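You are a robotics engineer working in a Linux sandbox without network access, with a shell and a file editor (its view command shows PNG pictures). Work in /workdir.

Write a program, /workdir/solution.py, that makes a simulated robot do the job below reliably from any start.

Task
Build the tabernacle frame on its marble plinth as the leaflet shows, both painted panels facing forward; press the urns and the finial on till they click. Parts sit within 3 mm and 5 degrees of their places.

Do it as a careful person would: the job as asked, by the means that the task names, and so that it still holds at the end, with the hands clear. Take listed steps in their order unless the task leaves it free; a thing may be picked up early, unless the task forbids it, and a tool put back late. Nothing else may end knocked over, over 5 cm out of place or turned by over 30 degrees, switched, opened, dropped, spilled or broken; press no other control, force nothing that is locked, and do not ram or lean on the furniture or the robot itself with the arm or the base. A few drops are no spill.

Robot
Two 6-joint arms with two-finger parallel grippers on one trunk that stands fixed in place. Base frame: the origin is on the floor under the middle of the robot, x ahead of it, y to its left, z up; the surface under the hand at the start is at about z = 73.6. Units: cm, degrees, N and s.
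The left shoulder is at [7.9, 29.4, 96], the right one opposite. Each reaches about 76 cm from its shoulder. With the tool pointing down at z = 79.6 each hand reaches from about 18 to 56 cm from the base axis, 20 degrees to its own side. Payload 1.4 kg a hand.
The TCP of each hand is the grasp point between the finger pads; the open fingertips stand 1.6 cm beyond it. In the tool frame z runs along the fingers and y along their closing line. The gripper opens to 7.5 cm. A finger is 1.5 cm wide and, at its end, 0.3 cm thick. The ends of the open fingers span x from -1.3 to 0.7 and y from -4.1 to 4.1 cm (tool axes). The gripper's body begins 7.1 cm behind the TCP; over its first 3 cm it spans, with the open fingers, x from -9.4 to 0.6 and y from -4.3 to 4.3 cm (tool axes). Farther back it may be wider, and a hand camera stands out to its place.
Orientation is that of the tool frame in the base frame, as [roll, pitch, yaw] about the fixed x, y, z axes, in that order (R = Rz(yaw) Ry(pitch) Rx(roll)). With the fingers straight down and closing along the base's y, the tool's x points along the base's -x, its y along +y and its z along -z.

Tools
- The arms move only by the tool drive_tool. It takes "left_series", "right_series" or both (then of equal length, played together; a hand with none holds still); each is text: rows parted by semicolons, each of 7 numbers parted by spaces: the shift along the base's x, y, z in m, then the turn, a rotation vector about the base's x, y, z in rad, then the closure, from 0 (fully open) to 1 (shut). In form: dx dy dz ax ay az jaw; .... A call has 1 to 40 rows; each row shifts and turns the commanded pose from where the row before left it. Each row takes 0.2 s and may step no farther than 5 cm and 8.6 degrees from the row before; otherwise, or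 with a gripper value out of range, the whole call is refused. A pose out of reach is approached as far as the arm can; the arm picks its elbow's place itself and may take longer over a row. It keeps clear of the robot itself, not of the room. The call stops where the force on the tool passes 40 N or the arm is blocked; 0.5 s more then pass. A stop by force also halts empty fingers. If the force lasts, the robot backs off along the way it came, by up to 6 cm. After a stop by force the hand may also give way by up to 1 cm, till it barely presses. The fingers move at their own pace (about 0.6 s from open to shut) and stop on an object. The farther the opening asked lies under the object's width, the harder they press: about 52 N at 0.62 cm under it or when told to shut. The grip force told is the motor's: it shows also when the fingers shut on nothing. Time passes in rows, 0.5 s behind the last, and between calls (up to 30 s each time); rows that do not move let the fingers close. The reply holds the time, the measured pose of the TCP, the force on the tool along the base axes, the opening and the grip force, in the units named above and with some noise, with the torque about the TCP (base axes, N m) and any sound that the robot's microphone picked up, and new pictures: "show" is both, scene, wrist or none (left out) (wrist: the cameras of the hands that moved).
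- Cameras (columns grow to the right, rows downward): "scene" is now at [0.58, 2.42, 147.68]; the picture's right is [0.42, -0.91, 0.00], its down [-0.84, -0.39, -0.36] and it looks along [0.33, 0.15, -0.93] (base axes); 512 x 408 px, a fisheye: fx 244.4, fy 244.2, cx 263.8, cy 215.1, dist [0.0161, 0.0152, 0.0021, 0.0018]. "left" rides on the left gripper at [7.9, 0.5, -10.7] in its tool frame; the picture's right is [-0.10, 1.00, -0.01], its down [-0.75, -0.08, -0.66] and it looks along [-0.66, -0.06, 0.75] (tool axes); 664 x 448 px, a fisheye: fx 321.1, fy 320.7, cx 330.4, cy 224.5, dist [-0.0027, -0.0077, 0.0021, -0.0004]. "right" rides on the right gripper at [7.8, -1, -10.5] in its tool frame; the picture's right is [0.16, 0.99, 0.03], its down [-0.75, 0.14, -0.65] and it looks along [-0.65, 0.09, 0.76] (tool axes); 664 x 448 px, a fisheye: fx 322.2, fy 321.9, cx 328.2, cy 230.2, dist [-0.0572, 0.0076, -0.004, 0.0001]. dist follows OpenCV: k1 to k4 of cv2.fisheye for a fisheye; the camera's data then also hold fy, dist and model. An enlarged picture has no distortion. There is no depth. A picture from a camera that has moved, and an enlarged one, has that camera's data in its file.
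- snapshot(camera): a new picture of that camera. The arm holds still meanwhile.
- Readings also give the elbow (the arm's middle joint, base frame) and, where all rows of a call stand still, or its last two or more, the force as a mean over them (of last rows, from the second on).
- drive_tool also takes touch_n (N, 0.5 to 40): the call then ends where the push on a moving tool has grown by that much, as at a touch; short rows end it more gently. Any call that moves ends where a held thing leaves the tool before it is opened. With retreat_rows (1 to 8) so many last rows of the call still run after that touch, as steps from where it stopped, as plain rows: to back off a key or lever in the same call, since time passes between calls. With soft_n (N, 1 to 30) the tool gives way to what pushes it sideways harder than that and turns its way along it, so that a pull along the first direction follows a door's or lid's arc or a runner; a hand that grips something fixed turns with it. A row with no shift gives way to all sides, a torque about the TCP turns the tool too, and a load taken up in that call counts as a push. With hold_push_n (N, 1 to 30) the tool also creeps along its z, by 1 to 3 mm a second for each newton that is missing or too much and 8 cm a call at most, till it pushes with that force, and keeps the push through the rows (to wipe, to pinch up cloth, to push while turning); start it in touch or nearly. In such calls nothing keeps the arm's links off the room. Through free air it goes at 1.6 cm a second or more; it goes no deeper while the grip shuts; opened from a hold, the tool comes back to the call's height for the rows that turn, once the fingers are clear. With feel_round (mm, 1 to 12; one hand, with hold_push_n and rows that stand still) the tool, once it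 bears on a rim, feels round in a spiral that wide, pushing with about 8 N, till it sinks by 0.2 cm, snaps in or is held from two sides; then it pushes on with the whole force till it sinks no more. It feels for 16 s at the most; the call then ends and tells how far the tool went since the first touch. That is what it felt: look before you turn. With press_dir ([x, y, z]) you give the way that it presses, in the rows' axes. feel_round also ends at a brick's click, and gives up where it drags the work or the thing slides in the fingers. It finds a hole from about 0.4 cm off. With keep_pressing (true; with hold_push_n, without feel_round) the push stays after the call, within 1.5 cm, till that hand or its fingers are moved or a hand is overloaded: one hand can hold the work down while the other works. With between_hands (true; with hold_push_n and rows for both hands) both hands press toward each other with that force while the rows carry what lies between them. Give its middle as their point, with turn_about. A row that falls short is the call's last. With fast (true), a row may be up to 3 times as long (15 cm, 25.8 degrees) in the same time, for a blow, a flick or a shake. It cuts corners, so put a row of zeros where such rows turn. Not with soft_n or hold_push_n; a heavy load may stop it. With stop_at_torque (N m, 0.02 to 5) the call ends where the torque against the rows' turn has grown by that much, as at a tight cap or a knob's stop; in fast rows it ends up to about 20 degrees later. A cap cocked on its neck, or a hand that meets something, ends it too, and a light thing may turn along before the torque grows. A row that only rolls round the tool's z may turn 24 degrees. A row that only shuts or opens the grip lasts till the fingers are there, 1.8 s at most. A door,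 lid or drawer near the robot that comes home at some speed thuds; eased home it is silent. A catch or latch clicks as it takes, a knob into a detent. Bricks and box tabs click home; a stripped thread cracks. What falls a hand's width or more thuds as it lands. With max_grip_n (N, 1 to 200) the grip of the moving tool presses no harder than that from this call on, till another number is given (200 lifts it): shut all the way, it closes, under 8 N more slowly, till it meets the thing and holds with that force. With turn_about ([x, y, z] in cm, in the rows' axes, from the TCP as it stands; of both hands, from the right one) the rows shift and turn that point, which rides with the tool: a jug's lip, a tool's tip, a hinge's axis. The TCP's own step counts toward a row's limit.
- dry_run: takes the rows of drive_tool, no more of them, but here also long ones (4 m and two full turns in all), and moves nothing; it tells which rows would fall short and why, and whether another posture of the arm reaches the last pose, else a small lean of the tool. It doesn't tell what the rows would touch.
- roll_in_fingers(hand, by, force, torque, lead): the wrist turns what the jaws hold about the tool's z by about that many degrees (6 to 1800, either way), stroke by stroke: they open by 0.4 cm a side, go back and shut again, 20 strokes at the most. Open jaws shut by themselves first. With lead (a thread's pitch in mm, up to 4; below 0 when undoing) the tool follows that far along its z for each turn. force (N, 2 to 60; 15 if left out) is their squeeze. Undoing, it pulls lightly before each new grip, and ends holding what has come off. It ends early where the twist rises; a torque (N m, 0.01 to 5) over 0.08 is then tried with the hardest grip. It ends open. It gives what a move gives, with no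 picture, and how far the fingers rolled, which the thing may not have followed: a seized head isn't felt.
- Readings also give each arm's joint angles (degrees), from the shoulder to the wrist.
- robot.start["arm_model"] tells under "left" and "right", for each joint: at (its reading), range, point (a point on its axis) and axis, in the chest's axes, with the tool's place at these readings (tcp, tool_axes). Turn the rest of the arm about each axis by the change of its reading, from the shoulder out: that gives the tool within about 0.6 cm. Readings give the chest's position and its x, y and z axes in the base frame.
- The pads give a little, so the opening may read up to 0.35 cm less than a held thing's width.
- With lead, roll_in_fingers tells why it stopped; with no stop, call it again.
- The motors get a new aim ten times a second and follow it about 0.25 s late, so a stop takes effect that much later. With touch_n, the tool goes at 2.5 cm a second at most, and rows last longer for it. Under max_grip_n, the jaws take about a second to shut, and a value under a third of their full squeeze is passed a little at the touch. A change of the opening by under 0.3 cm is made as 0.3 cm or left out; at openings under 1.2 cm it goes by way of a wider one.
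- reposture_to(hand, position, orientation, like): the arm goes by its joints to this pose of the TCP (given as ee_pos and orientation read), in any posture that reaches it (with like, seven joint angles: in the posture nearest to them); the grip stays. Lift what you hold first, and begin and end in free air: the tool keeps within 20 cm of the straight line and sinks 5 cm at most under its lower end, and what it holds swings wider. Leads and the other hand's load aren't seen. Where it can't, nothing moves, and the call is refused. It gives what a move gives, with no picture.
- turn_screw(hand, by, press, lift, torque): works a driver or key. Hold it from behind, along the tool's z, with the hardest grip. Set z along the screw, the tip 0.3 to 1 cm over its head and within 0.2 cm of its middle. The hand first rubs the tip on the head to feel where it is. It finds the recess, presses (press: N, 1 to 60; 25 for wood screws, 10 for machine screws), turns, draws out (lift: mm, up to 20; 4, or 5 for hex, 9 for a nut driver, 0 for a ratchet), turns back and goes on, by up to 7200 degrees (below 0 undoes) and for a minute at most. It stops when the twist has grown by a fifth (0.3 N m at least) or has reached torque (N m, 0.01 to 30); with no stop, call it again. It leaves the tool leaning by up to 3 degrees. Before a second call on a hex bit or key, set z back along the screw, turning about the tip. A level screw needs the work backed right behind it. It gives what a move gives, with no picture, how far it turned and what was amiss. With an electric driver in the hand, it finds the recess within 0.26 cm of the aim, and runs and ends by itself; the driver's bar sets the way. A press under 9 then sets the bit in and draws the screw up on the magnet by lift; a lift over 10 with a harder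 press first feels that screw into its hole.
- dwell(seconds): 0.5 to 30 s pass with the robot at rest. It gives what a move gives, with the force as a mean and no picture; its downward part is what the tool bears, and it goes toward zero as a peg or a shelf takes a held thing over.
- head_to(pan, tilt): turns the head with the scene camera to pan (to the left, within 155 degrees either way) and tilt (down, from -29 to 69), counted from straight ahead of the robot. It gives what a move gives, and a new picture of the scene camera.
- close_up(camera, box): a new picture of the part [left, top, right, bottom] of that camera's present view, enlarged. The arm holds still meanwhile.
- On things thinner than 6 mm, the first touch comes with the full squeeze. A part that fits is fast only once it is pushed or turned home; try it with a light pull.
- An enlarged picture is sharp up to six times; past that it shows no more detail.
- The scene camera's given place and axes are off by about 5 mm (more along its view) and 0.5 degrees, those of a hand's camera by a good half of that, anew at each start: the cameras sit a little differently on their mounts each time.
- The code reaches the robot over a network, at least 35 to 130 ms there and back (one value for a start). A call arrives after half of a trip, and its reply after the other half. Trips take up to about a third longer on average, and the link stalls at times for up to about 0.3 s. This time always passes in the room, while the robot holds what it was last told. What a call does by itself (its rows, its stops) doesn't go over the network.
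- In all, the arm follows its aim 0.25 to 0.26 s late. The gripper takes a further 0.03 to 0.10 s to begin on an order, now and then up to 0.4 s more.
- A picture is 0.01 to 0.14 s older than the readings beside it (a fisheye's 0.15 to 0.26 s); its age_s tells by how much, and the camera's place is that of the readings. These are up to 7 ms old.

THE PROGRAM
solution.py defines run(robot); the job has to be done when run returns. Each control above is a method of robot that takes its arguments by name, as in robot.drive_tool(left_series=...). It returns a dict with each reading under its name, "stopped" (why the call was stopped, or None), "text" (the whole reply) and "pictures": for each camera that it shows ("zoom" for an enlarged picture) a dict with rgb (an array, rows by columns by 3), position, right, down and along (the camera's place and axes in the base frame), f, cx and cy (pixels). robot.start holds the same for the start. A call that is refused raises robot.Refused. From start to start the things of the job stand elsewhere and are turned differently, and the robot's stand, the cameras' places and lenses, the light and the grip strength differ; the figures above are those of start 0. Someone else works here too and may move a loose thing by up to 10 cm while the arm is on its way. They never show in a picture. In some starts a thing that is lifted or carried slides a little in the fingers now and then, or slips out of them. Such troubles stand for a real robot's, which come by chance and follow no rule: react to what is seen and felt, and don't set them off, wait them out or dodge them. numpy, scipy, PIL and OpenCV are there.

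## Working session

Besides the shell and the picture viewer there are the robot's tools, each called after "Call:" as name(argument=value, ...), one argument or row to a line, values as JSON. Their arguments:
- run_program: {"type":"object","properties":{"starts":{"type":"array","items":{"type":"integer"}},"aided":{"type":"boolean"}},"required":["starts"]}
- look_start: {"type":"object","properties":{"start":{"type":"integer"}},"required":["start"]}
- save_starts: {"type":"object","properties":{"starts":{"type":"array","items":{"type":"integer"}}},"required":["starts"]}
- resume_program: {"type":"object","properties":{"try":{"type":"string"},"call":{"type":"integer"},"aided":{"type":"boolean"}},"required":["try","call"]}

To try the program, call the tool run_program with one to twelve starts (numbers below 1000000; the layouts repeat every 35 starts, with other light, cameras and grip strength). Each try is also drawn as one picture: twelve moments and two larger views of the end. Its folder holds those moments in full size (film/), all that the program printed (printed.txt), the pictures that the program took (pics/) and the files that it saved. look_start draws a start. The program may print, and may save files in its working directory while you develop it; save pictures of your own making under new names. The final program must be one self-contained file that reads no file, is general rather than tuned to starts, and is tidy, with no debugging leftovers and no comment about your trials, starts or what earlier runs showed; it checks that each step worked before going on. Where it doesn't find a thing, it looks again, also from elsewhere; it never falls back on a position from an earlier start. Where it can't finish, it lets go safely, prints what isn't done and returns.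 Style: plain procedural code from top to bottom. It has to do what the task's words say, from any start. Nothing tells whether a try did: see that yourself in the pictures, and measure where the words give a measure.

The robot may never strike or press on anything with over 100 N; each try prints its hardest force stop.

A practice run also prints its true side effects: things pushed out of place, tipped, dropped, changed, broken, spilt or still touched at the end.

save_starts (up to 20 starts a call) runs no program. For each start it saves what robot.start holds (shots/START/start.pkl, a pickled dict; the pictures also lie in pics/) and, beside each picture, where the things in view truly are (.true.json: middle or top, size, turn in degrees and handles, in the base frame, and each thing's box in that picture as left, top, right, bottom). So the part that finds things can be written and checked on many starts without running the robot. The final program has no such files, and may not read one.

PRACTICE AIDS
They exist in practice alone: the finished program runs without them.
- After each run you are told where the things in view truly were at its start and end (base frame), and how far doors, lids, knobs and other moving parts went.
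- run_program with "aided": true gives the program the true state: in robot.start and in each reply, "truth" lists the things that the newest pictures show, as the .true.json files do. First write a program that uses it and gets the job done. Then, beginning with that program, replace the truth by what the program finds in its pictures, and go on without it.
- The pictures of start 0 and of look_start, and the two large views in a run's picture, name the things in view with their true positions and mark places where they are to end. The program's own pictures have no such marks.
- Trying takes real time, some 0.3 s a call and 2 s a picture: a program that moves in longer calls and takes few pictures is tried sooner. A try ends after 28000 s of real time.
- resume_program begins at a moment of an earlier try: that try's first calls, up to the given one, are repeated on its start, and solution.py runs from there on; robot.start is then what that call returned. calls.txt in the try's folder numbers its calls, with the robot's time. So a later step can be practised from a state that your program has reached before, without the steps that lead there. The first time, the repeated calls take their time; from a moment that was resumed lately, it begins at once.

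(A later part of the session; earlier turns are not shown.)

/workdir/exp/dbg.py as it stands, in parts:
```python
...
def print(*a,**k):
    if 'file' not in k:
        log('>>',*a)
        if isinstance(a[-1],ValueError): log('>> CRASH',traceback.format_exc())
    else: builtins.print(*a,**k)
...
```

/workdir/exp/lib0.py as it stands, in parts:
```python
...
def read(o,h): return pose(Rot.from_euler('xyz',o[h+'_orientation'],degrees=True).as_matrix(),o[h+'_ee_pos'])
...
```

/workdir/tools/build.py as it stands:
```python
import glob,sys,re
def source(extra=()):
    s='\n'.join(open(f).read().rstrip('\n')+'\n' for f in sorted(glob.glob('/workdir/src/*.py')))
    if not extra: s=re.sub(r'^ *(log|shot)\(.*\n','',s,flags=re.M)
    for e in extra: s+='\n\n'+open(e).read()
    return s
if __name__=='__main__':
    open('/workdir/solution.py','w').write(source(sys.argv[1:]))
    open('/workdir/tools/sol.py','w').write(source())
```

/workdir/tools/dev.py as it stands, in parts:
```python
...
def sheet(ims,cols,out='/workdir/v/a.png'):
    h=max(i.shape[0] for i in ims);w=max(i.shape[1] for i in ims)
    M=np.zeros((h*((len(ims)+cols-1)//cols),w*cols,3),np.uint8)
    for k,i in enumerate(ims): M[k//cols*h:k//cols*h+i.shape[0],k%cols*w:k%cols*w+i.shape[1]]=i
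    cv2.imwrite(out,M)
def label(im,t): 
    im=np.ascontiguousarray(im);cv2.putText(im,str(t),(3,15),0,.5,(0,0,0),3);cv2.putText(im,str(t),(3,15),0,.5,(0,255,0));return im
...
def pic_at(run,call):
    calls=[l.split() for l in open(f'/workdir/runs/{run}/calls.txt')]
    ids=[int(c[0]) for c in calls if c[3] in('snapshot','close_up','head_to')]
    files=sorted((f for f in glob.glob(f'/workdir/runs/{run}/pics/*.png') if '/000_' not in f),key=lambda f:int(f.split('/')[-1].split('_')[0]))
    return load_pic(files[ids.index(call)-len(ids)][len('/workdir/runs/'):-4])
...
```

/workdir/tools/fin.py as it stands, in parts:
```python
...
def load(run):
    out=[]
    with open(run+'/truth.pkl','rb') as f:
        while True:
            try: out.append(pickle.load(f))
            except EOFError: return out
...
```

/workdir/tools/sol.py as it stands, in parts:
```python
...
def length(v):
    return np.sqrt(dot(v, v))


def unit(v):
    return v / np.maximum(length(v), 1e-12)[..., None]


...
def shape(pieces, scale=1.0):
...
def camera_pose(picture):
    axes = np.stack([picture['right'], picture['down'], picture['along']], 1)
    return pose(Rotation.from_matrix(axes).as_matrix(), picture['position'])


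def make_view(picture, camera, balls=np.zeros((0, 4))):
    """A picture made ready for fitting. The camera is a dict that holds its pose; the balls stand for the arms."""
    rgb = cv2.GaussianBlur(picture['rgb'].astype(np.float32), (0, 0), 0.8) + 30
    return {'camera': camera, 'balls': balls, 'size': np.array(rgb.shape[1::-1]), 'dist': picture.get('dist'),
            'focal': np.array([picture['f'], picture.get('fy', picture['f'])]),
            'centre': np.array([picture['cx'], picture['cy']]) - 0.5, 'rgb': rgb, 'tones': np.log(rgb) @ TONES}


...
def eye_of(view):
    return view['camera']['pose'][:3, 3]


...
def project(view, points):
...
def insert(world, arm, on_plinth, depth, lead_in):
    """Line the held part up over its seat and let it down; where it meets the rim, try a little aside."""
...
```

```bash
cd /workdir && cat src/25_kit.py src/90_run.py
```

```text
# ---------------------------------------------------------------- the kit
# Nominal sizes. Each part's origin is the middle of its foot, x runs along the frame, -y is the front.

ENDS = (-1, 1)
SPAN, URN_SPAN, TENON_SPAN, HOLE = 7.5, 8.3, 3.4, 0.44


def peg(foot, top, x=0.0):
    return turned([(0.4, foot), (0.4, top - 0.265), (0.245, top)], PLAIN, x)


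def painting(wide, forward, foot, top, paint):
    corners = [(end * wide / 2, -forward, z) for end, z in ((-1, foot), (1, foot), (1, top), (-1, top))]
    return piece(patches=marking(corners, -Y, paint)['patches'])


def kit_pieces():
    gable = [(6.4, 0), (6.4, 0.7), (1.05, 3.6), (-1.05, 3.6), (-6.4, 0.7), (-6.4, 0)]
    field = [(4.72, 0.63), (0.3, 2.95), (-0.3, 2.95), (-4.72, 0.63)]
    return {
        'plinth': [block(22, 7.5, 0, 2, MARBLE, 0.05), marking(rectangle(10.94, 0.87, 2), Z)]
        + [block(1.25, 1.25, 2, 3.2, PLAIN, 0.12, end * SPAN) for end in ENDS],
        'landscape': [block(10.6, 1, 0, 13.1, GOLD, 0.05), painting(9.6, 0.5, 2.5, 12.6, PLAIN),
                      painting(8.6, 0.5, 10.2, 12.2, SKY)],
        'sill': [block(20.6, 5.2, 0, 1.2, GOLD, 0.1), marking(rectangle(10.84, 1.19, 1.2), Z)]
        + [bore(HOLE, 1.2, end * SPAN) for end in ENDS] + [bore(HOLE, 0, end * SPAN, -1) for end in ENDS],
        'cornice': [block(21.4, 5.6, 0, 1, GOLD, 0.1)]
        + [block(0.8, 0.8, 1, 1.8, PLAIN, 0.12, end * TENON_SPAN) for end in ENDS]
        + [bore(HOLE, 1, end * URN_SPAN) for end in ENDS] + [bore(HOLE, 0, end * URN_SPAN, -1) for end in ENDS],
        'frieze': [block(19, 3.8, 0, 2.2, BLUE, 0.1)] + [peg(2.2, 4.1, end * URN_SPAN) for end in ENDS]
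        + [bore(HOLE, 0, end * SPAN, -1) for end in ENDS] + [painting(19, end * 1.9, 0, 2.2, PLAIN) for end in ENDS],
        'pediment': [prism([(x, 1.2, z) for x, z in gable], -2.4 * Y, GOLD, 0.08), peg(3.6, 4.5)]
        + [marking([(x, end * 1.21, z) for x, z in field], end * Y, BLUE) for end in ENDS],
        'apron': [block(10.8, 0.8, 0, 3.55, GOLD, 0.05), painting(10.4, 0.4, 0.2, 3.35, BLUE)],
        'column': [turned([(1.06, 0), (0.92, 9.2)], RED), peg(9.2, 11.7), bore(HOLE, 0, up=-1)],
        'pedestal': [block(3.8, 3.8, 0, 3, BLUE, 0.1), peg(3, 5)]
        + [marking([1.91 * n + 1.5 * Z + 1.15 * v for v in (Z, np.cross(Z, n), -Z, np.cross(n, Z))], n, GOLD)
           for n in compass(4)],
        'capital': [turned([(1.03, 0), (1.03, 0.82)], GOLD), block(3, 3, 0.82, 1.6, GOLD, 0.08),
                    bore(HOLE, 1.6), bore(HOLE, 0, up=-1)],
        'base': [turned([(1.52, 0), (1.52, 0.77), (1.3, 0.91), (1.42, 1.23), (1.28, 1.6)], GOLD), peg(1.6, 2.5),
                 bore(HOLE, 0, up=-1)],
        'urn': [turned([(1.04, 0), (1.04, 0.91), (0.85, 1.2), (1.19, 1.9), (1.19, 2.58), (0.69, 2.89), (0.27, 3.5)],
                       GOLD), bore(0.4, 0, up=-1)],
        'finial': [turned([(0.91, 0), (0.91, 0.97), (1, 1.4), (0.86, 2.09), (0.19, 2.97)], RED), bore(0.4, 0, up=-1)],
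    }


# How many there are of each kind, and in how many turns about z it looks the same (0: round).
COUNT = dict(plinth=1, landscape=1, sill=1, cornice=1, frieze=1, pediment=1, apron=1,
             column=2, pedestal=2, capital=2, base=2, urn=2, finial=1)
FOLDS = dict(plinth=2, landscape=1, sill=2, cornice=2, frieze=2, pediment=2, apron=1,
             column=0, pedestal=4, capital=4, base=0, urn=0, finial=0)

# The turns from upright in which each kind can rest, the likeliest first.
RESTS = dict(plinth=[0 * X], landscape=[0 * X, 90 * X, -90 * X], sill=[0 * X, 180 * X, 90 * X],
             cornice=[0 * X, 90 * X, 162 * X], frieze=[0 * X, 90 * X], pediment=[0 * X, 90 * X],
             apron=[0 * X, 90 * X, -90 * X], column=[0 * X, 91 * Y], pedestal=[0 * X, 90 * Y],
             capital=[0 * X, 180 * Y, 90 * Y], base=[0 * X, 92 * Y, 139 * Y], urn=[86 * Y, 0 * X],
             finial=[86 * Y, 0 * X])

MAT_SIZE, MAT_THICKNESS, MAT_BORDER = np.array([105.7, 53.7]), 0.83, 0.5


def mat_pieces():
    racks = [block(1.31, 0.74, 0, high, PLAIN, 0, x + i * span, y + j * gap)
             for x, y, span, gap, high in ((0, 3.03, 4, 0.84, 1), (32.95, 3.52, 3.8, 0.93, 1.6))
             for i in ENDS for j in ENDS]
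    studs = [block(0.6, 0.6, 0, 0.65, PLAIN, 0.15, x, -4.73) for x in (27.47, 34.45)]
    border = marking(rectangle(*MAT_SIZE - 2 * MAT_BORDER, 0), Z)
    return [block(*MAT_SIZE, -MAT_THICKNESS, 0, PLAIN), border], racks + studs


def bulk(*boxes):
    """A shape that only hides and collides, from boxes given by their ranges in x, y and z."""
    return shape([piece([np.array(list(itertools.product(*box)), float) for box in boxes])])


def furnish(world):
    """Build the shapes at the world's scale, and put the fixtures where the mat is."""
    scale, mat, at = world['scale'], world['mat'], world['mat']['pose']
    world['shapes'] = {kind: shape(pieces, scale) for kind, pieces in kit_pieces().items()}
    for part in world['parts']:
        part['shape'] = world['shapes'][part['kind']]
    mat['shape'], racks = (shape(pieces, scale) for pieces in mat_pieces())
    mat['shape']['edges'] = mat['shape']['edges'][::7]
    world['racks'] = {'shape': racks, 'pose': at}
    wedge = [(x, y, z) for x in (-21.1, 21.1) for y, z in ((-0.2, 0), (16.5, 0), (14.8, 26.6), (16.5, 26.6))]
    world['easel'] = {'shape': shape([piece([np.array(wedge)])]), 'pose': at @ shift(7.2 * scale * Y)}
    crossbar = {'shape': bulk(((-10, 17), (-43, 43), (78, 86.3))), 'pose': np.eye(4)}
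    world['fixtures'] = [world['racks'], world['easel'], crossbar]
    world['table'] = {'shape': bulk(((-150, 150), (-45, 90), (-20, -MAT_THICKNESS * scale))), 'pose': at}
    left, rear, right = -MAT_SIZE[0] * scale / 2 - 10, MAT_SIZE[1] * scale / 2 + 4, world['wall'] * scale
    beyond = [((right, 150), (-120, 60), (-20, 150)), ((-100, 100), (rear, 90), (-20, 150)),
              ((-150, left), (0, 60), (-20, 40)), ((-150, left), (-45, 0), (-20, 4))]
    mast = {'shape': bulk(((-14, 0), (-6, 6), (80, 160)), ((-14, 7), (-9, 9), (138, 160))), 'pose': np.eye(4)}
    world['room'] = [world['table'], mast] + [{'shape': bulk(box), 'pose': at} for box in beyond]


def rescale(world, ratio):
    """Grow the world about the scene camera, which sees no difference."""
    eye = world['scene']['pose'][:3, 3]
    for item in world['parts'] + [world['mat']] + [seen for arm in world['arms'] for seen in arm['sightings']]:
        item['pose'] = shift((ratio - 1) * (item['pose'][:3, 3] - eye)) @ item['pose']
    world['scale'] *= ratio
    furnish(world)


def blockers(world):
    return world['parts'] + world['fixtures'] + [world['mat']]


def beyond_mat(world, points):
    """How far outside the mat's ends and its long sides the points lie."""
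    return np.abs(moved(inverse(world['mat']['pose']), points)[..., :2]) - MAT_SIZE * world['scale'] / 2


def settled(world, form, axes, place):
    """The pose of a shape let down with its middle over a place, till it touches the mat or the table."""
    at = pose(axes, place - axes @ form['middle'])
    points = moved(at, np.vstack([form['corners'], form['skin'][:, :3]]))
    floor = world['mat']['pose'][2, 3] - MAT_THICKNESS * world['scale'] * (beyond_mat(world, points).max(1) > 0)
    return shift((floor - points[:, 2]).max() * Z) @ at

# ---------------------------------------------------------------- the job

def open_seats(world):
    taken = [part['seat'] for part in frame_parts(world)]
    return [seat for step in STEPS for seat in step if seat not in taken]


def unpressed(world):
    return [part for part in frame_parts(world) if part['kind'] in PRESSED and not part.get('clicked')]


def twisted(world, degrees):
    return [part for part in frame_parts(world) if part.get('twist', 0) > degrees]


def to_finish(world):
    return [part for part in twisted(world, 2.5) + unpressed(world) if part.get('regrips', 0) < 4]


def advance(world, seat):
    """Make one carry toward filling a seat. A tool pose counts among the failures till its step has worked."""
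    kind = seat[0]
    parts = loose_parts(world, kind)
    if not parts or 'plinth' in missing_kinds(world):
        raise Setback('the %s is not in sight' % ('plinth' if parts else kind))
    if kind in PANELS and not parts[0].get('faced'):
        check_face(world, parts[0])
    move = plan_rescue(world) or plan_step(world, seat)
    park(world, other_arm(world, move['arm']))
    world['failures'].append(move['tool'])
    if pick_up(world, move):
        world['failures'][-1] = move['place'] @ move['grip']
        if move['final']:
            seat_part(world, move['arm'], move['place'], seat)
            world['unsure'] |= kind == 'base'
        else:
            set_down(world, move['arm'], move['place'])
    world['failures'].pop()


def free_hands(world):
    """Put down what a hand still holds, and open and raise a hand that has shut on something else or on nothing."""
    for arm in world['arms']:
        if arm['opening'] == 0:
            glide(world, arm, tool_pose(arm))
            if arm['held'] and arm['width'] > SHUT:
                lift(world, arm, 2.5)
                see_held(world, arm, look(world, arm))
                put_away(world, arm)
            else:
                world['parts'] = without(world['parts'], arm['held'])
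                let_go(world, arm)


def attempt(step, *arguments):
    """Do a step, and tell whether it worked."""
    try:
        step(*arguments)
    except (Setback, ValueError) as why:
        print('Setback:', why)
        return False
    return True


def carry_on(world):
    if world['unsure']:
        free_hands(world)
        take_stock(world)
        world['unsure'] = False
    if to_finish(world):
        finish_off(world, to_finish(world)[0])
    elif open_seats(world):
        advance(world, open_seats(world)[0])


def work_left(world):
    return 2 * len(open_seats(world)) + len(to_finish(world))


def build(world):
    """Fill the seats in the leaflet's order.

    See how things stand after a setback or a thud, after the bases, which can drop off unheard, and at the end.
    """
    least_left, fruitless, world['unsure'] = work_left(world), 0, bool(missing_kinds(world))
    while fruitless < 22:
        last_look = not work_left(world)
        world['unsure'] |= last_look
        if not attempt(carry_on, world):
            world['unsure'] = True
        elif last_look and not work_left(world):
            return
        fruitless = 0 if work_left(world) < least_left else fruitless + 1 + world['unsure']
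        least_left = min(work_left(world), least_left)


def withdraw(world):
    """Leave the hands empty and clear of the work."""
    any(attempt(free_hands, world) for _ in range(3))
    for arm in world['arms']:
        if arm['held']:
            attempt(touch_down, world, arm, (tool_pose(arm) - world['table']['pose'])[2, 3])
        any(attempt(park, world, arm) for _ in range(2))


def run(robot):
    world = {'robot': robot, 'arms': [make_arm(robot.start, name) for name in ('left', 'right')], 'parts': [],
             'ghosts': [], 'failures': [], 'unsure': False, 'rearward': X, 'chance': np.random.default_rng(0)}
    raised = all(attempt(follow, world, arm, [arm['joints'], PARKED]) for arm in world['arms'])
    if raised and any(attempt(get_bearings, world, pan) for pan in (5, -3, 13)):
        build(world)
        withdraw(world)
    undone = ['the %s is not in place' % seat[0] for seat in open_seats(world)]
    undone += ['the %s has not clicked on' % part['kind'] for part in unpressed(world)]
    undone += ['the %s sits askew' % part['kind'] for part in twisted(world, 5)]
    print('Not done: ' + '; '.join(undone) if undone else 'The frame is built.')
```

```bash
cd /workdir && cat tools/ends.py tools/pics.py; for s in 214 216 218 220; do echo == $s; head -3 runs/073_start$s/calls.txt; grep -n -i -E "left the tool|thud|stop" runs/073_start$s/calls.txt | head; ls runs/073_start$s/film | tr '\n' ' '; ls runs/073_start$s/pics | wc -l; ls runs/073_start$s/pics | sed -n '40,46p' | tr '\n' ' '; done
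```

```text
# ends.py RUN : last scene zoom that holds the frame, and the late hand picture that best faces its front
import sys,glob,json,cv2,numpy as np
sys.path.insert(0,'/workdir/tools')
from sol import *
def plinth(s):
    T=json.load(open(glob.glob(f'/workdir/shots/{s%35}/pics/*scene*.true.json')[0]))['things']
    t=[t for t in T if 'plinth' in t['name']][0];a=np.radians(t['yaw']);f=np.array([np.sin(a),-np.cos(a),0])
    return np.array(t['centre']),f*(-1 if f[0]>0 else 1)
def pic(f):
    j=json.load(open(f));j=j.get('camera',j) if isinstance(j.get('camera'),dict) else j
    j['rgb']=cv2.imread(f[:-4]+'png');return j
def crop(p,c,r):
    v=make_view(p,{'pose':camera_pose(p)});u=project(v,c);h=r*p['f']/length(c-eye_of(v));k=130/h
    im=cv2.warpAffine(p['rgb'].astype(np.uint8),np.c_[k*np.eye(2),130-k*u],(260,260))
    return im[::-1,::-1] if p.get('dist') else im
cols=[]
for d in sorted(glob.glob(f'/workdir/runs/{sys.argv[1]}_start*')):
    s=int(d.split('start')[-1]);c,f=plinth(s);c=c+12*Z
    top=crop(mosaic([pic(x) for x in sorted(glob.glob(d+'/pics/*zoom.json'),key=lambda x:int(x.split('/')[-1].split('_')[0]))[-9:]]),c,17).copy()
    hs=sorted(glob.glob(d+'/pics/*_left.json')+glob.glob(d+'/pics/*_right.json'),key=lambda x:int(x.split('/')[-1].split('_')[0]));hs=hs[-85:]
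    def good(x):
        j=json.load(open(x));j=j.get('camera',j) if isinstance(j.get('camera'),dict) else j;w=unit(np.array(j['position'])-c)
        return w@f-2*max(.8+w@np.array(j['along']),0)
    cv2.putText(top,str(s),(3,16),0,.6,(0,255,0),2)
    cols.append(np.vstack([top,crop(pic(max(hs,key=good)),c-3*Z,14)]))
cv2.imwrite('/workdir/v/a.png',np.hstack(cols))
# pics.py RUN_startS call... : raw pictures side by side
from dev import *
run=sys.argv[1];ims=[]
for c in sys.argv[2:]:
    p=pic_at(run,int(c));im=p['rgb'][...,::-1]
    if p.get('dist'): im=im[::-1,::-1]
    if im.shape[0]>450: im=cv2.resize(im,None,fx=448/im.shape[0],fy=448/im.shape[0],interpolation=cv2.INTER_AREA)
    ims.append(label(im,c))
sheet(ims,min(len(ims),int(os.environ.get('C',2))))
== 214
1 5.0 s drive_tool
2 10.3 s drive_tool
3 11.5 s head_to
00_0s.png 01_56s.png 02_112s.png 03_160s.png 04_237s.png 05_336s.png 06_469s.png 07_654s.png 08_916s.png 09_1071s.png 10_1253s.png 11_1394s.png 608
036_right.png 038_right.json 038_right.png 041_right.json 041_right.png 045_right.json 045_right.png == 216
1 5.0 s drive_tool
2 10.2 s drive_tool
3 11.5 s head_to
00_0s.png 01_60s.png 02_107s.png 03_179s.png 04_253s.png 05_353s.png 06_552s.png 07_762s.png 08_1007s.png 09_1183s.png 10_1391s.png 11_1617s.png 704
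035_right.png 038_right.json 038_right.png 040_right.json 040_right.png 043_right.json 043_right.png == 218
1 5.2 s drive_tool
2 10.2 s drive_tool
3 11.4 s head_to
00_0s.png 01_69s.png 02_101s.png 03_164s.png 04_233s.png 05_304s.png 06_432s.png 07_535s.png 08_736s.png 09_1012s.png 10_1131s.png 11_1302s.png 568
035_right.png 038_right.json 038_right.png 040_right.json 040_right.png 044_right.json 044_right.png == 220
1 5.0 s drive_tool
2 10.2 s drive_tool
3 11.6 s head_to
00_0s.png 01_49s.png 02_100s.png 03_177s.png 04_259s.png 05_356s.png 06_449s.png 07_631s.png 08_886s.png 09_1111s.png 10_1299s.png 11_1510s.png 570
039_right.png 042_right.json 042_right.png 045_right.json 045_right.png 048_right.json 048_right.png 
```

```bash
cd /workdir && cat > tools/surveys.py <<'EOF'
# surveys.py RUN : calls at which a full survey (>=9 close-ups in a row) began
import sys,glob
for d in sorted(glob.glob(f'/workdir/runs/{sys.argv[1]}_start*')):
    L=[l.split() for l in open(d+'/calls.txt')];out=[];i=0
    while i<len(L):
        j=i
        while j<len(L) and L[j][3]=='close_up': j+=1
        if j-i>=9: out.append('%s(%ss)'%(L[i][0],L[i][1][:-2]))
        i=j+1
    print(d[-8:],*out)
EOF
python tools/surveys.py 073
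cat > tools/aprons.py <<'EOF'
# aprons.py RUN... : per try, the picture from the build's early part that best faces the apron's front
import sys,glob,json,cv2,numpy as np
sys.path.insert(0,'/workdir/tools')
from sol import *
MOVED={214:[41.4,1.9]}
def plinth(s):
    T=json.load(open(glob.glob(f'/workdir/shots/{s%35}/pics/*scene*.true.json')[0]))['things']
    t=[t for t in T if 'plinth' in t['name']][0];a=np.radians(t['yaw']);f=np.array([np.sin(a),-np.cos(a),0])
    return np.array(t['centre']),f*(-1 if f[0]>0 else 1)
def cam(f):
    j=json.load(open(f));return j['camera'] if isinstance(j.get('camera'),dict) else j
def crop(f,c,r):
    p=cam(f);p['rgb']=cv2.imread(f[:-4]+'png')
    v=make_view(p,{'pose':camera_pose(p)});u=project(v,c);h=r*p['f']/length(c-eye_of(v));k=130/h
    im=cv2.warpAffine(p['rgb'].astype(np.uint8),np.c_[k*np.eye(2),130-k*u],(260,260))
    im=(255*(im/255)**.7).astype(np.uint8)
    return (im[::-1,::-1] if p.get('dist') else im).copy()
num=lambda x:int(x.split('/')[-1].split('_')[0])
rows=[]
for run in sys.argv[1:]:
    cols=[]
    for d in sorted(glob.glob(f'/workdir/runs/{run}_start*')):
        s=int(d.split('start')[-1]);c,f=plinth(s);c=c+2*Z
        L=[l.split()[3] for l in open(d+'/calls.txt')];n=len(L)
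        hs=[x for x in glob.glob(d+'/pics/*.json') if .13*n<num(x)<.3*n and 'true' not in x and 'scene' not in x]
        def good(x):
            j=cam(x);w=unit(np.array(j['position'])-c)
            return w@f-(2*max(.8+w@np.array(j['along']),0) if j.get('dist') else 100*max(.996+w@np.array(j['along']),0))
        x=max(hs,key=good);im=crop(x,c,12)
        cv2.putText(im,'%d@%d'%(s,num(x)),(3,16),0,.6,(0,255,0),2);cols.append(im)
    rows.append(np.hstack(cols))
cv2.imwrite('/workdir/v/a.png',np.vstack(rows))
EOF
python tools/aprons.py 072 073
```

```text
start214 4(11s) 79(224s) 226(486s) 268(553s) 716(1393s)
start215 4(11s) 194(419s) 233(474s) 649(1281s)
start216 4(11s) 41(131s) 245(494s) 333(646s) 390(751s) 847(1616s)
start217 4(11s) 220(506s) 258(561s) 695(1356s)
start218 4(11s) 214(469s) 249(525s) 480(919s) 686(1301s)
start219 4(11s) 44(135s) 215(449s) 253(505s) 678(1282s)
start220 4(11s) 223(524s) 253(583s) 302(672s) 732(1508s)
```

View /workdir/v/a.png

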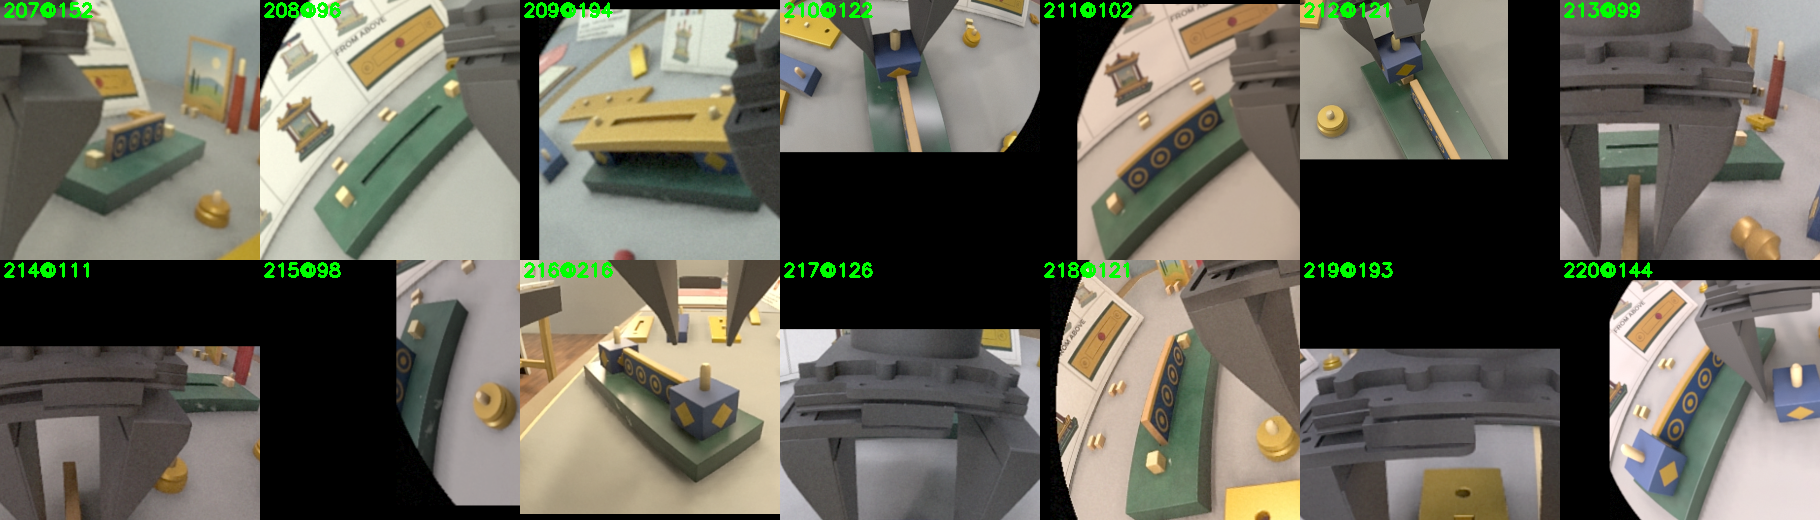

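```bash
cd /workdir && cat > tools/t2.py <<'EOF'
import sys,glob,json,cv2,numpy as np
sys.argv=sys.argv[:1]
src=open('/workdir/tools/aprons.py').read().split('rows=[]')[0]
exec(src)
rows=[]
for run,s,a,b in (('072',213,115,200),('073',214,135,215),('073',219,95,190)):
    d=f'/workdir/runs/{run}_start{s}';c,f=plinth(s);c=c+2*Z
    if s in MOVED: c[:2]=MOVED[s]
    hs=[x for x in glob.glob(d+'/pics/*.json') if a<num(x)<b and 'true' not in x and 'scene' not in x]
    def good(x):
        j=cam(x);w=unit(np.array(j['position'])-c)
        return w@f-(3*max(.8+w@np.array(j['along']),0) if j.get('dist') else 100*max(.996+w@np.array(j['along']),0))
    cols=[]
    for x in sorted(hs,key=good)[::-1][:14:2]:
        im=crop(x,c,12);cv2.putText(im,'%d@%d'%(s,num(x)),(3,16),0,.6,(0,255,0),2);cols.append(im)
    rows.append(np.hstack(cols))
cv2.imwrite('/workdir/v/b.png',np.vstack(rows))
EOF
python tools/t2.py
for p in "216 333" "216 390" "218 480" "220 223" "220 253"; do set -- $p; echo "== $1 $2: $(ls runs/073_start$1/pics | grep png | awk -F_ -v c=$2 '$1+0>c-22 && $1+0<c' | tr '\n' ' ')"; done
```

```text
== 216 333: 312_zoom.png 314_right.png 315_zoom.png 317_right.png 318_zoom.png 320_right.png 321_zoom.png 323_right.png 324_zoom.png 329_right.png 330_zoom.png 
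== 216 390: 369_right.png 370_zoom.png 373_zoom.png 374_zoom.png 375_zoom.png 376_zoom.png 377_zoom.png 378_zoom.png 379_zoom.png 380_zoom.png 381_zoom.png 382_zoom.png 384_right.png 386_right.png 
== 218 480: 466_right.png 467_zoom.png 470_left.png 472_left.png 478_left.png 479_zoom.png 
== 220 223: 206_right.png 208_right.png 215_right.png 216_zoom.png 219_right.png 220_zoom.png 
== 220 253: 233_left.png 238_left.png 239_zoom.png 241_left.png 242_zoom.png 245_left.png 246_zoom.png 248_left.png 249_zoom.png 
```

View /workdir/v/b.png

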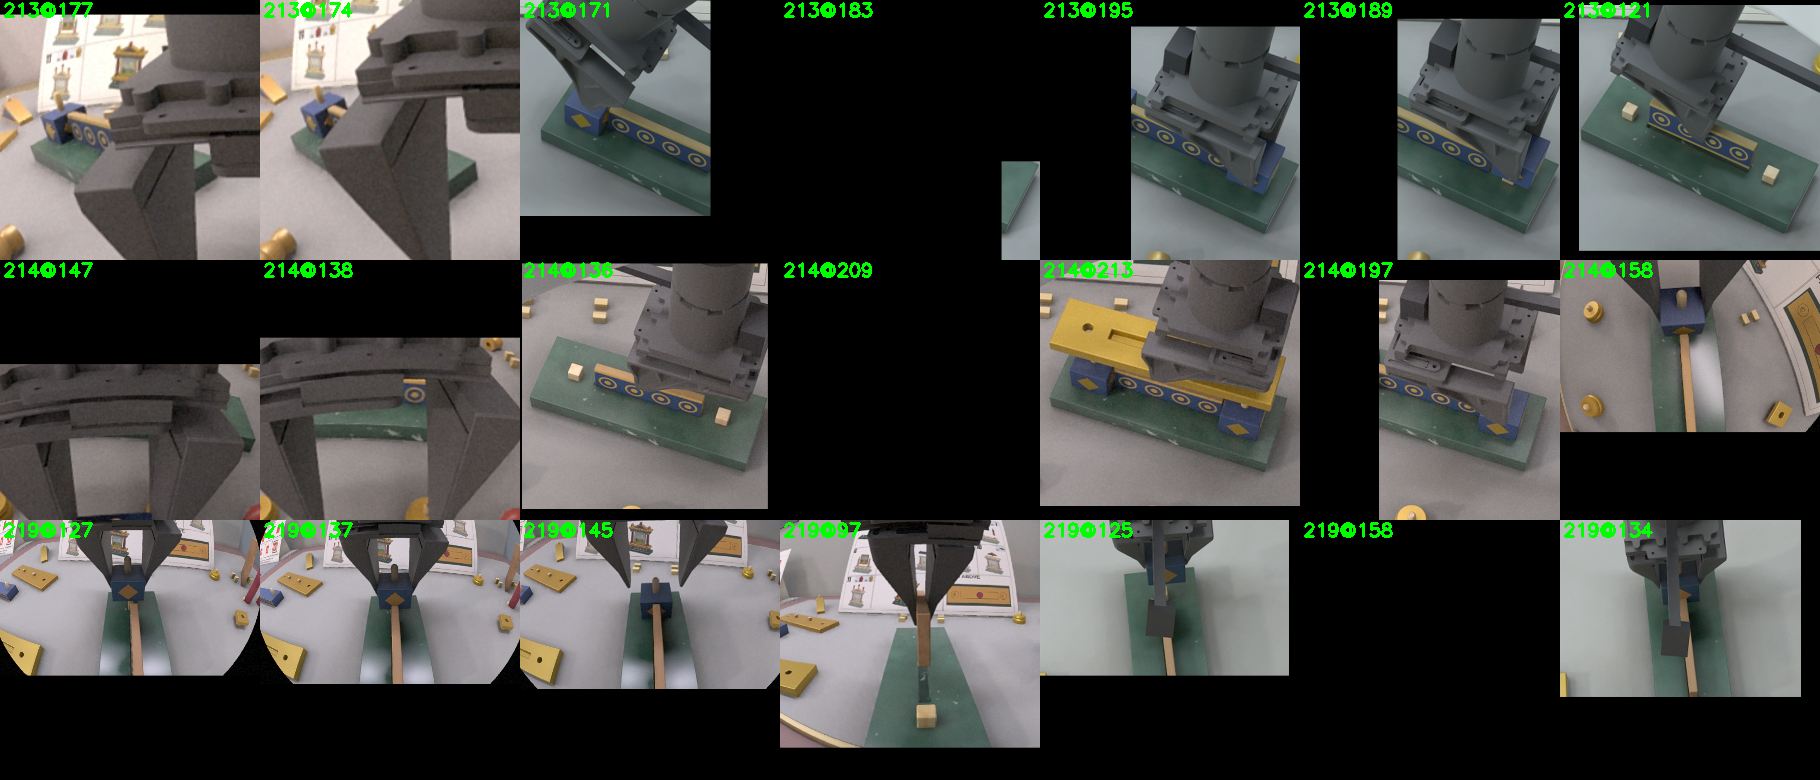

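```bash
cd /workdir && python - <<'EOF'
import cv2,numpy as np,glob
def g(s,c):
    f=glob.glob(f'runs/073_start{s}/pics/{c:03d}_*.png')[0];im=cv2.imread(f)
    if 'zoom' not in f: im=im[::-1,::-1]
    return im
def box(im,t):
    k=min(400/im.shape[1],300/im.shape[0]);im=cv2.resize(im,None,fx=k,fy=k,interpolation=cv2.INTER_CUBIC if k>1 else cv2.INTER_AREA)
    o=np.zeros((300,400,3),np.uint8);o[:im.shape[0],:im.shape[1]]=im;cv2.putText(o,t,(3,16),0,.6,(0,255,0),2);return o
ims=[box((255*(g(219,127)[298:448,250:450]/255)**.6).astype(np.uint8),'219@127')]
ims+=[box(g(s,c),f'{s}@{c}') for s,c in((216,370),(216,386),(216,394),(218,478),(218,484),(220,219),(220,249))]
cv2.imwrite('v/b.png',np.vstack([np.hstack(ims[:4]),np.hstack(ims[4:])]))
EOF
```

```text
Traceback (most recent call last):
  File "<stdin>", line 10, in <module>
  File "<stdin>", line 3, in g
IndexError: list index out of range
```

View /workdir/v/b.png

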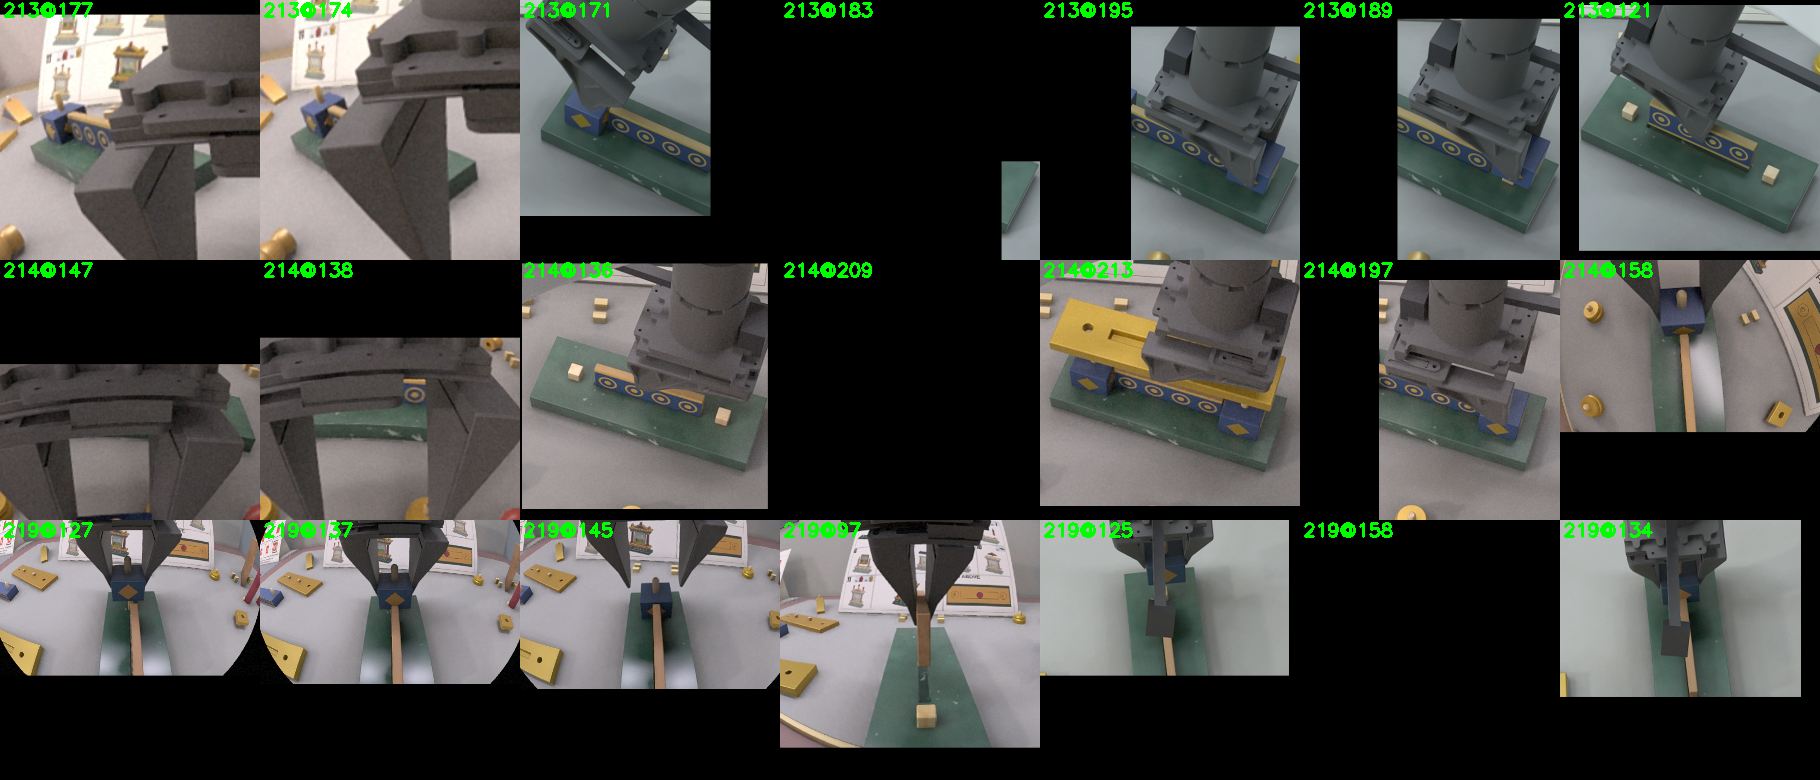

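```bash
cd /workdir && sed -n '383,402p' runs/073_start216/calls.txt | tr '\n' ';'; echo; cat > tools/peek.py <<'EOF'
# peek.py RUN start:call ... : nearest saved picture to each call
import cv2,numpy as np,glob,sys
num=lambda x:int(x.split('/')[-1].split('_')[0])
def g(s,c):
    f=min(glob.glob(f'/workdir/runs/{sys.argv[1]}_start{s}/pics/*.png'),key=lambda x:abs(num(x)-c));im=cv2.imread(f)
    if 'zoom' not in f and 'scene' not in f: im=im[::-1,::-1]
    return im,f'{s}@{num(f)}'
def box(im,t):
    k=min(400/im.shape[1],300/im.shape[0]);im=cv2.resize(im,None,fx=k,fy=k,interpolation=cv2.INTER_CUBIC if k>1 else cv2.INTER_AREA)
    o=np.zeros((300,400,3),np.uint8);o[:im.shape[0],:im.shape[1]]=im;cv2.putText(o,t,(3,16),0,.6,(0,255,0),2);return o
ims=[]
for a in sys.argv[2:]:
    v=list(map(int,a.split(':')));im,t=g(*v[:2])
    if len(v)>2: im=(255*(im[v[3]:v[3]+150,v[2]:v[2]+200]/255)**.6).astype(np.uint8)
    ims.append(box(im,t))
ims+=[0*ims[0]]*(-len(ims)%4)
cv2.imwrite('/workdir/v/b.png',np.vstack([np.hstack(ims[i:i+4]) for i in range(0,len(ims),4)]))
EOF
python tools/peek.py 073 219:127:250:298 216:370 216:386 216:402 218:478 218:492 220:219 220:249
```

```text
383 739.0 s drive_tool;384 740.4 s drive_tool;385 741.6 s drive_tool;386 744.6 s drive_tool;387 744.8 s snapshot;388 745.1 s close_up;389 751.3 s drive_tool;390 751.4 s close_up;391 751.5 s close_up;392 751.7 s close_up;393 751.8 s close_up;394 751.9 s close_up;395 752.1 s close_up;396 752.2 s close_up;397 752.3 s close_up;398 752.4 s close_up;399 760.1 s drive_tool;400 760.2 s snapshot;401 762.0 s drive_tool;402 764.1 s drive_tool;
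```

View /workdir/v/b.png

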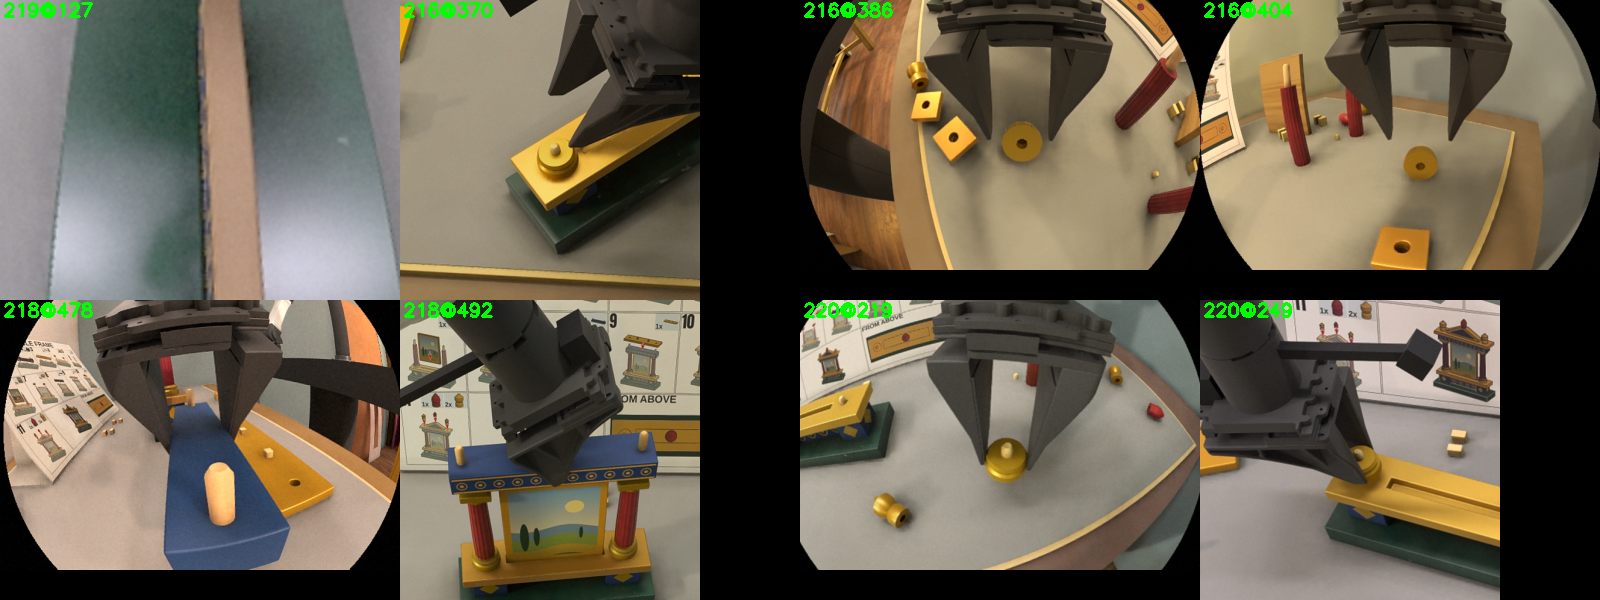

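```bash
cd /workdir && for p in "216 320" "218 470" "220 250"; do set -- $p; echo "== $1 $2: $(ls runs/073_start$1/pics | grep png | awk -F_ -v c=$2 '$1+0>c-100 && $1+0<c' | sed 's/.png//;s/_zoom/z/;s/_left/L/;s/_right/R/' | tr '\n' ' ')"; done
```

```text
== 216 320: 221L 223L 228L 229z 233L 234z 236L 237z 239L 240z 242L 243z 245L 246z 248L 249z 258L 259z 263R 265R 270R 280z 281z 282z 283z 284z 285z 286z 287z 288z 290L 294R 296R 303R 304z 307R 308z 311R 312z 314R 315z 317R 318z 
== 218 470: 378R 379z 382R 383z 385R 386z 389R 390z 392R 393z 397R 398z 400R 401z 403R 404z 410R 411z 415R 417R 422R 425R 427R 429R 437R 439R 443R 449R 451R 452z 454R 455z 457R 458z 466R 467z 
== 220 250: 152L 154L 156L 158L 166L 167z 169L 173L 179L 180z 184L 185z 187L 188z 190L 191z 200L 201z 206R 208R 215R 216z 219R 220z 227R 231L 233L 238L 239z 241L 242z 245L 246z 248L 249z 
```

```bash
cd /workdir && grep -n -A14 "def pic_at" tools/dev.py; for p in "216 333" "218 480" "220 223" "220 253"; do set -- $p; echo "== $1"; sed -n "$(($2-24)),$2p" runs/073_start$1/calls.txt | awk '{printf "%s:%s ",$1,substr($4,1,2)}'; echo; done
```

```text
40:def pic_at(run,call):
41-    calls=[l.split() for l in open(f'/workdir/runs/{run}/calls.txt')]
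42-    ids=[int(c[0]) for c in calls if c[3] in('snapshot','close_up','head_to')]
43-    files=sorted((f for f in glob.glob(f'/workdir/runs/{run}/pics/*.png') if '/000_' not in f),key=lambda f:int(f.split('/')[-1].split('_')[0]))
44-    return load_pic(files[ids.index(call)-len(ids)][len('/workdir/runs/'):-4])
45-def with_grips(w):
46-    w['grips']={k:grips(k,w['shapes'][k],w['scale'],np.array([7.9,0,-10.6])) for k in PINCHES};return w
47-def view_at(run,c):
48-    w=load_world('%s/k%04d'%(run,c));p=pic_at(run,c)
49-    arm=min(w['arms'],key=lambda a:length((a['read']@a['mount'])[:3,3]-p['position']))
50-    v=locate_hand(w,arm,p);arm['read']=camera_pose(p)@inverse(arm['mount']);arm['joints']=solve_joints(arm,arm['read'])[0];trim_to(arm,v['camera'])
51-    return w,arm,v
== 216
309:dr 310:dr 311:dr 312:dr 313:sn 314:cl 315:dr 316:sn 317:cl 318:dr 319:sn 320:cl 321:dr 322:sn 323:cl 324:dr 325:dr 326:dr 327:dr 328:dr 329:dr 330:sn 331:cl 332:dr 333:cl 
== 218
456:dr 457:dr 458:sn 459:cl 460:dr 461:sn 462:dr 463:dr 464:sn 465:dr 466:dr 467:dr 468:dr 469:dr 470:sn 471:cl 472:dr 473:dr 474:dr 475:dr 476:dr 477:dr 478:dr 479:dr 480:cl 
== 220
199:sn 200:dr 201:dr 202:dr 203:dr 204:sn 205:cl 206:dr 207:sn 208:cl 209:dr 210:sn 211:cl 212:dr 213:sn 214:cl 215:dr 216:dr 217:dr 218:dr 219:dr 220:sn 221:cl 222:dr 223:cl 
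== 220
229:cl 230:cl 231:cl 232:dr 233:dr 234:sn 235:dr 236:dr 237:sn 238:dr 239:dr 240:dr 241:dr 242:dr 243:dr 244:dr 245:dr 246:dr 247:dr 248:dr 249:dr 250:dr 251:dr 252:dr 253:cl 
```

```bash
cd /workdir/tools && sed -n '489,500p' ../runs/073_start218/calls.txt | awk '{printf "%s:%s ",$1,substr($4,1,2)}'; echo; sed -n '262,272p' ../runs/073_start220/calls.txt | awk '{printf "%s:%s ",$1,substr($4,1,2)}'; echo; cat > peek.py <<'EOF'
# peek.py RUN start:call ... : first snapshot at or after each call -> v/a.png
from dev import *
ims=[]
for a in sys.argv[2:]:
    s,c=a.split(':');run=f'{sys.argv[1]}_start{s}'
    c=next(int(l.split()[0]) for l in open(f'/workdir/runs/{run}/calls.txt') if int(l.split()[0])>=int(c) and 'snapshot' in l)
    ims.append(label(cv2.resize(pic_at(run,c)['rgb'][::-1,::-1,::-1],None,fx=.66,fy=.66,interpolation=cv2.INTER_AREA),f'{s}@{c}'))
sheet(ims,min(len(ims),int(os.environ.get('C',3))))
EOF
python peek.py 073 216:387 218:470 220:237 216:400 218:489 220:262
```

```text
489:dr 490:sn 491:dr 492:sn 493:dr 494:dr 495:dr 496:dr 497:sn 498:cl 499:dr 500:dr 
262:dr 263:dr 264:sn 265:dr 266:dr 267:sn 268:dr 269:dr 270:dr 271:dr 272:dr 
```

View /workdir/v/a.png

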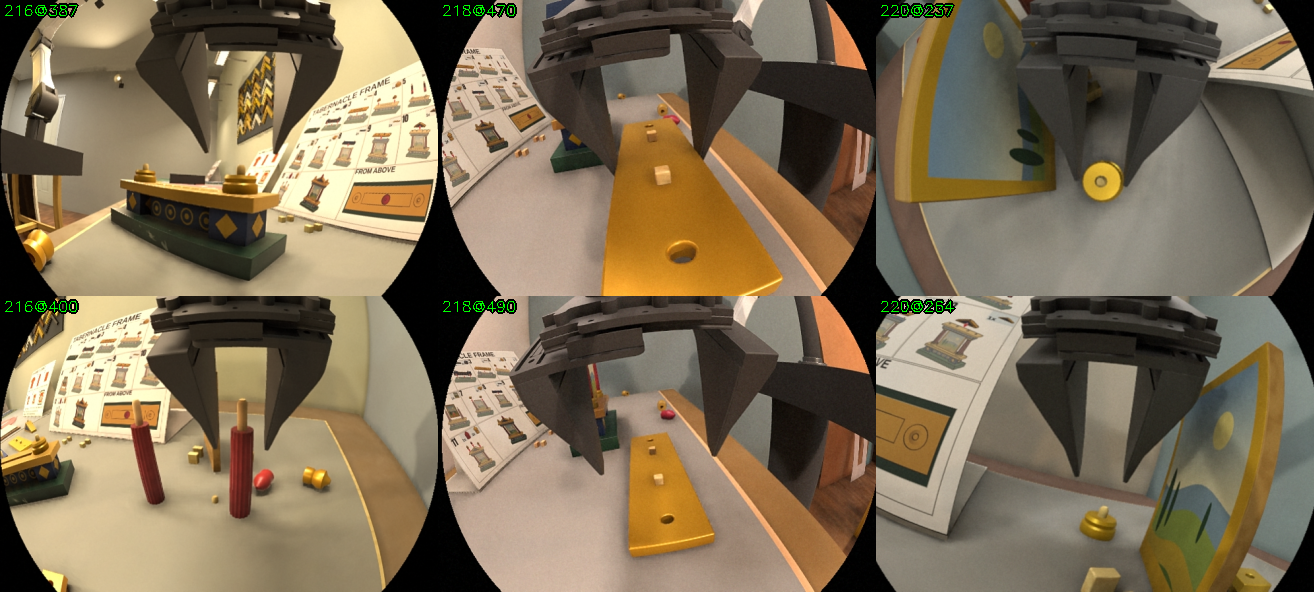

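```bash
cd /workdir && md5sum solution.py final_072.py
```

```text
466a952555fcb2ef46f48f94116b66f1  solution.py
466a952555fcb2ef46f48f94116b66f1  final_072.py
```

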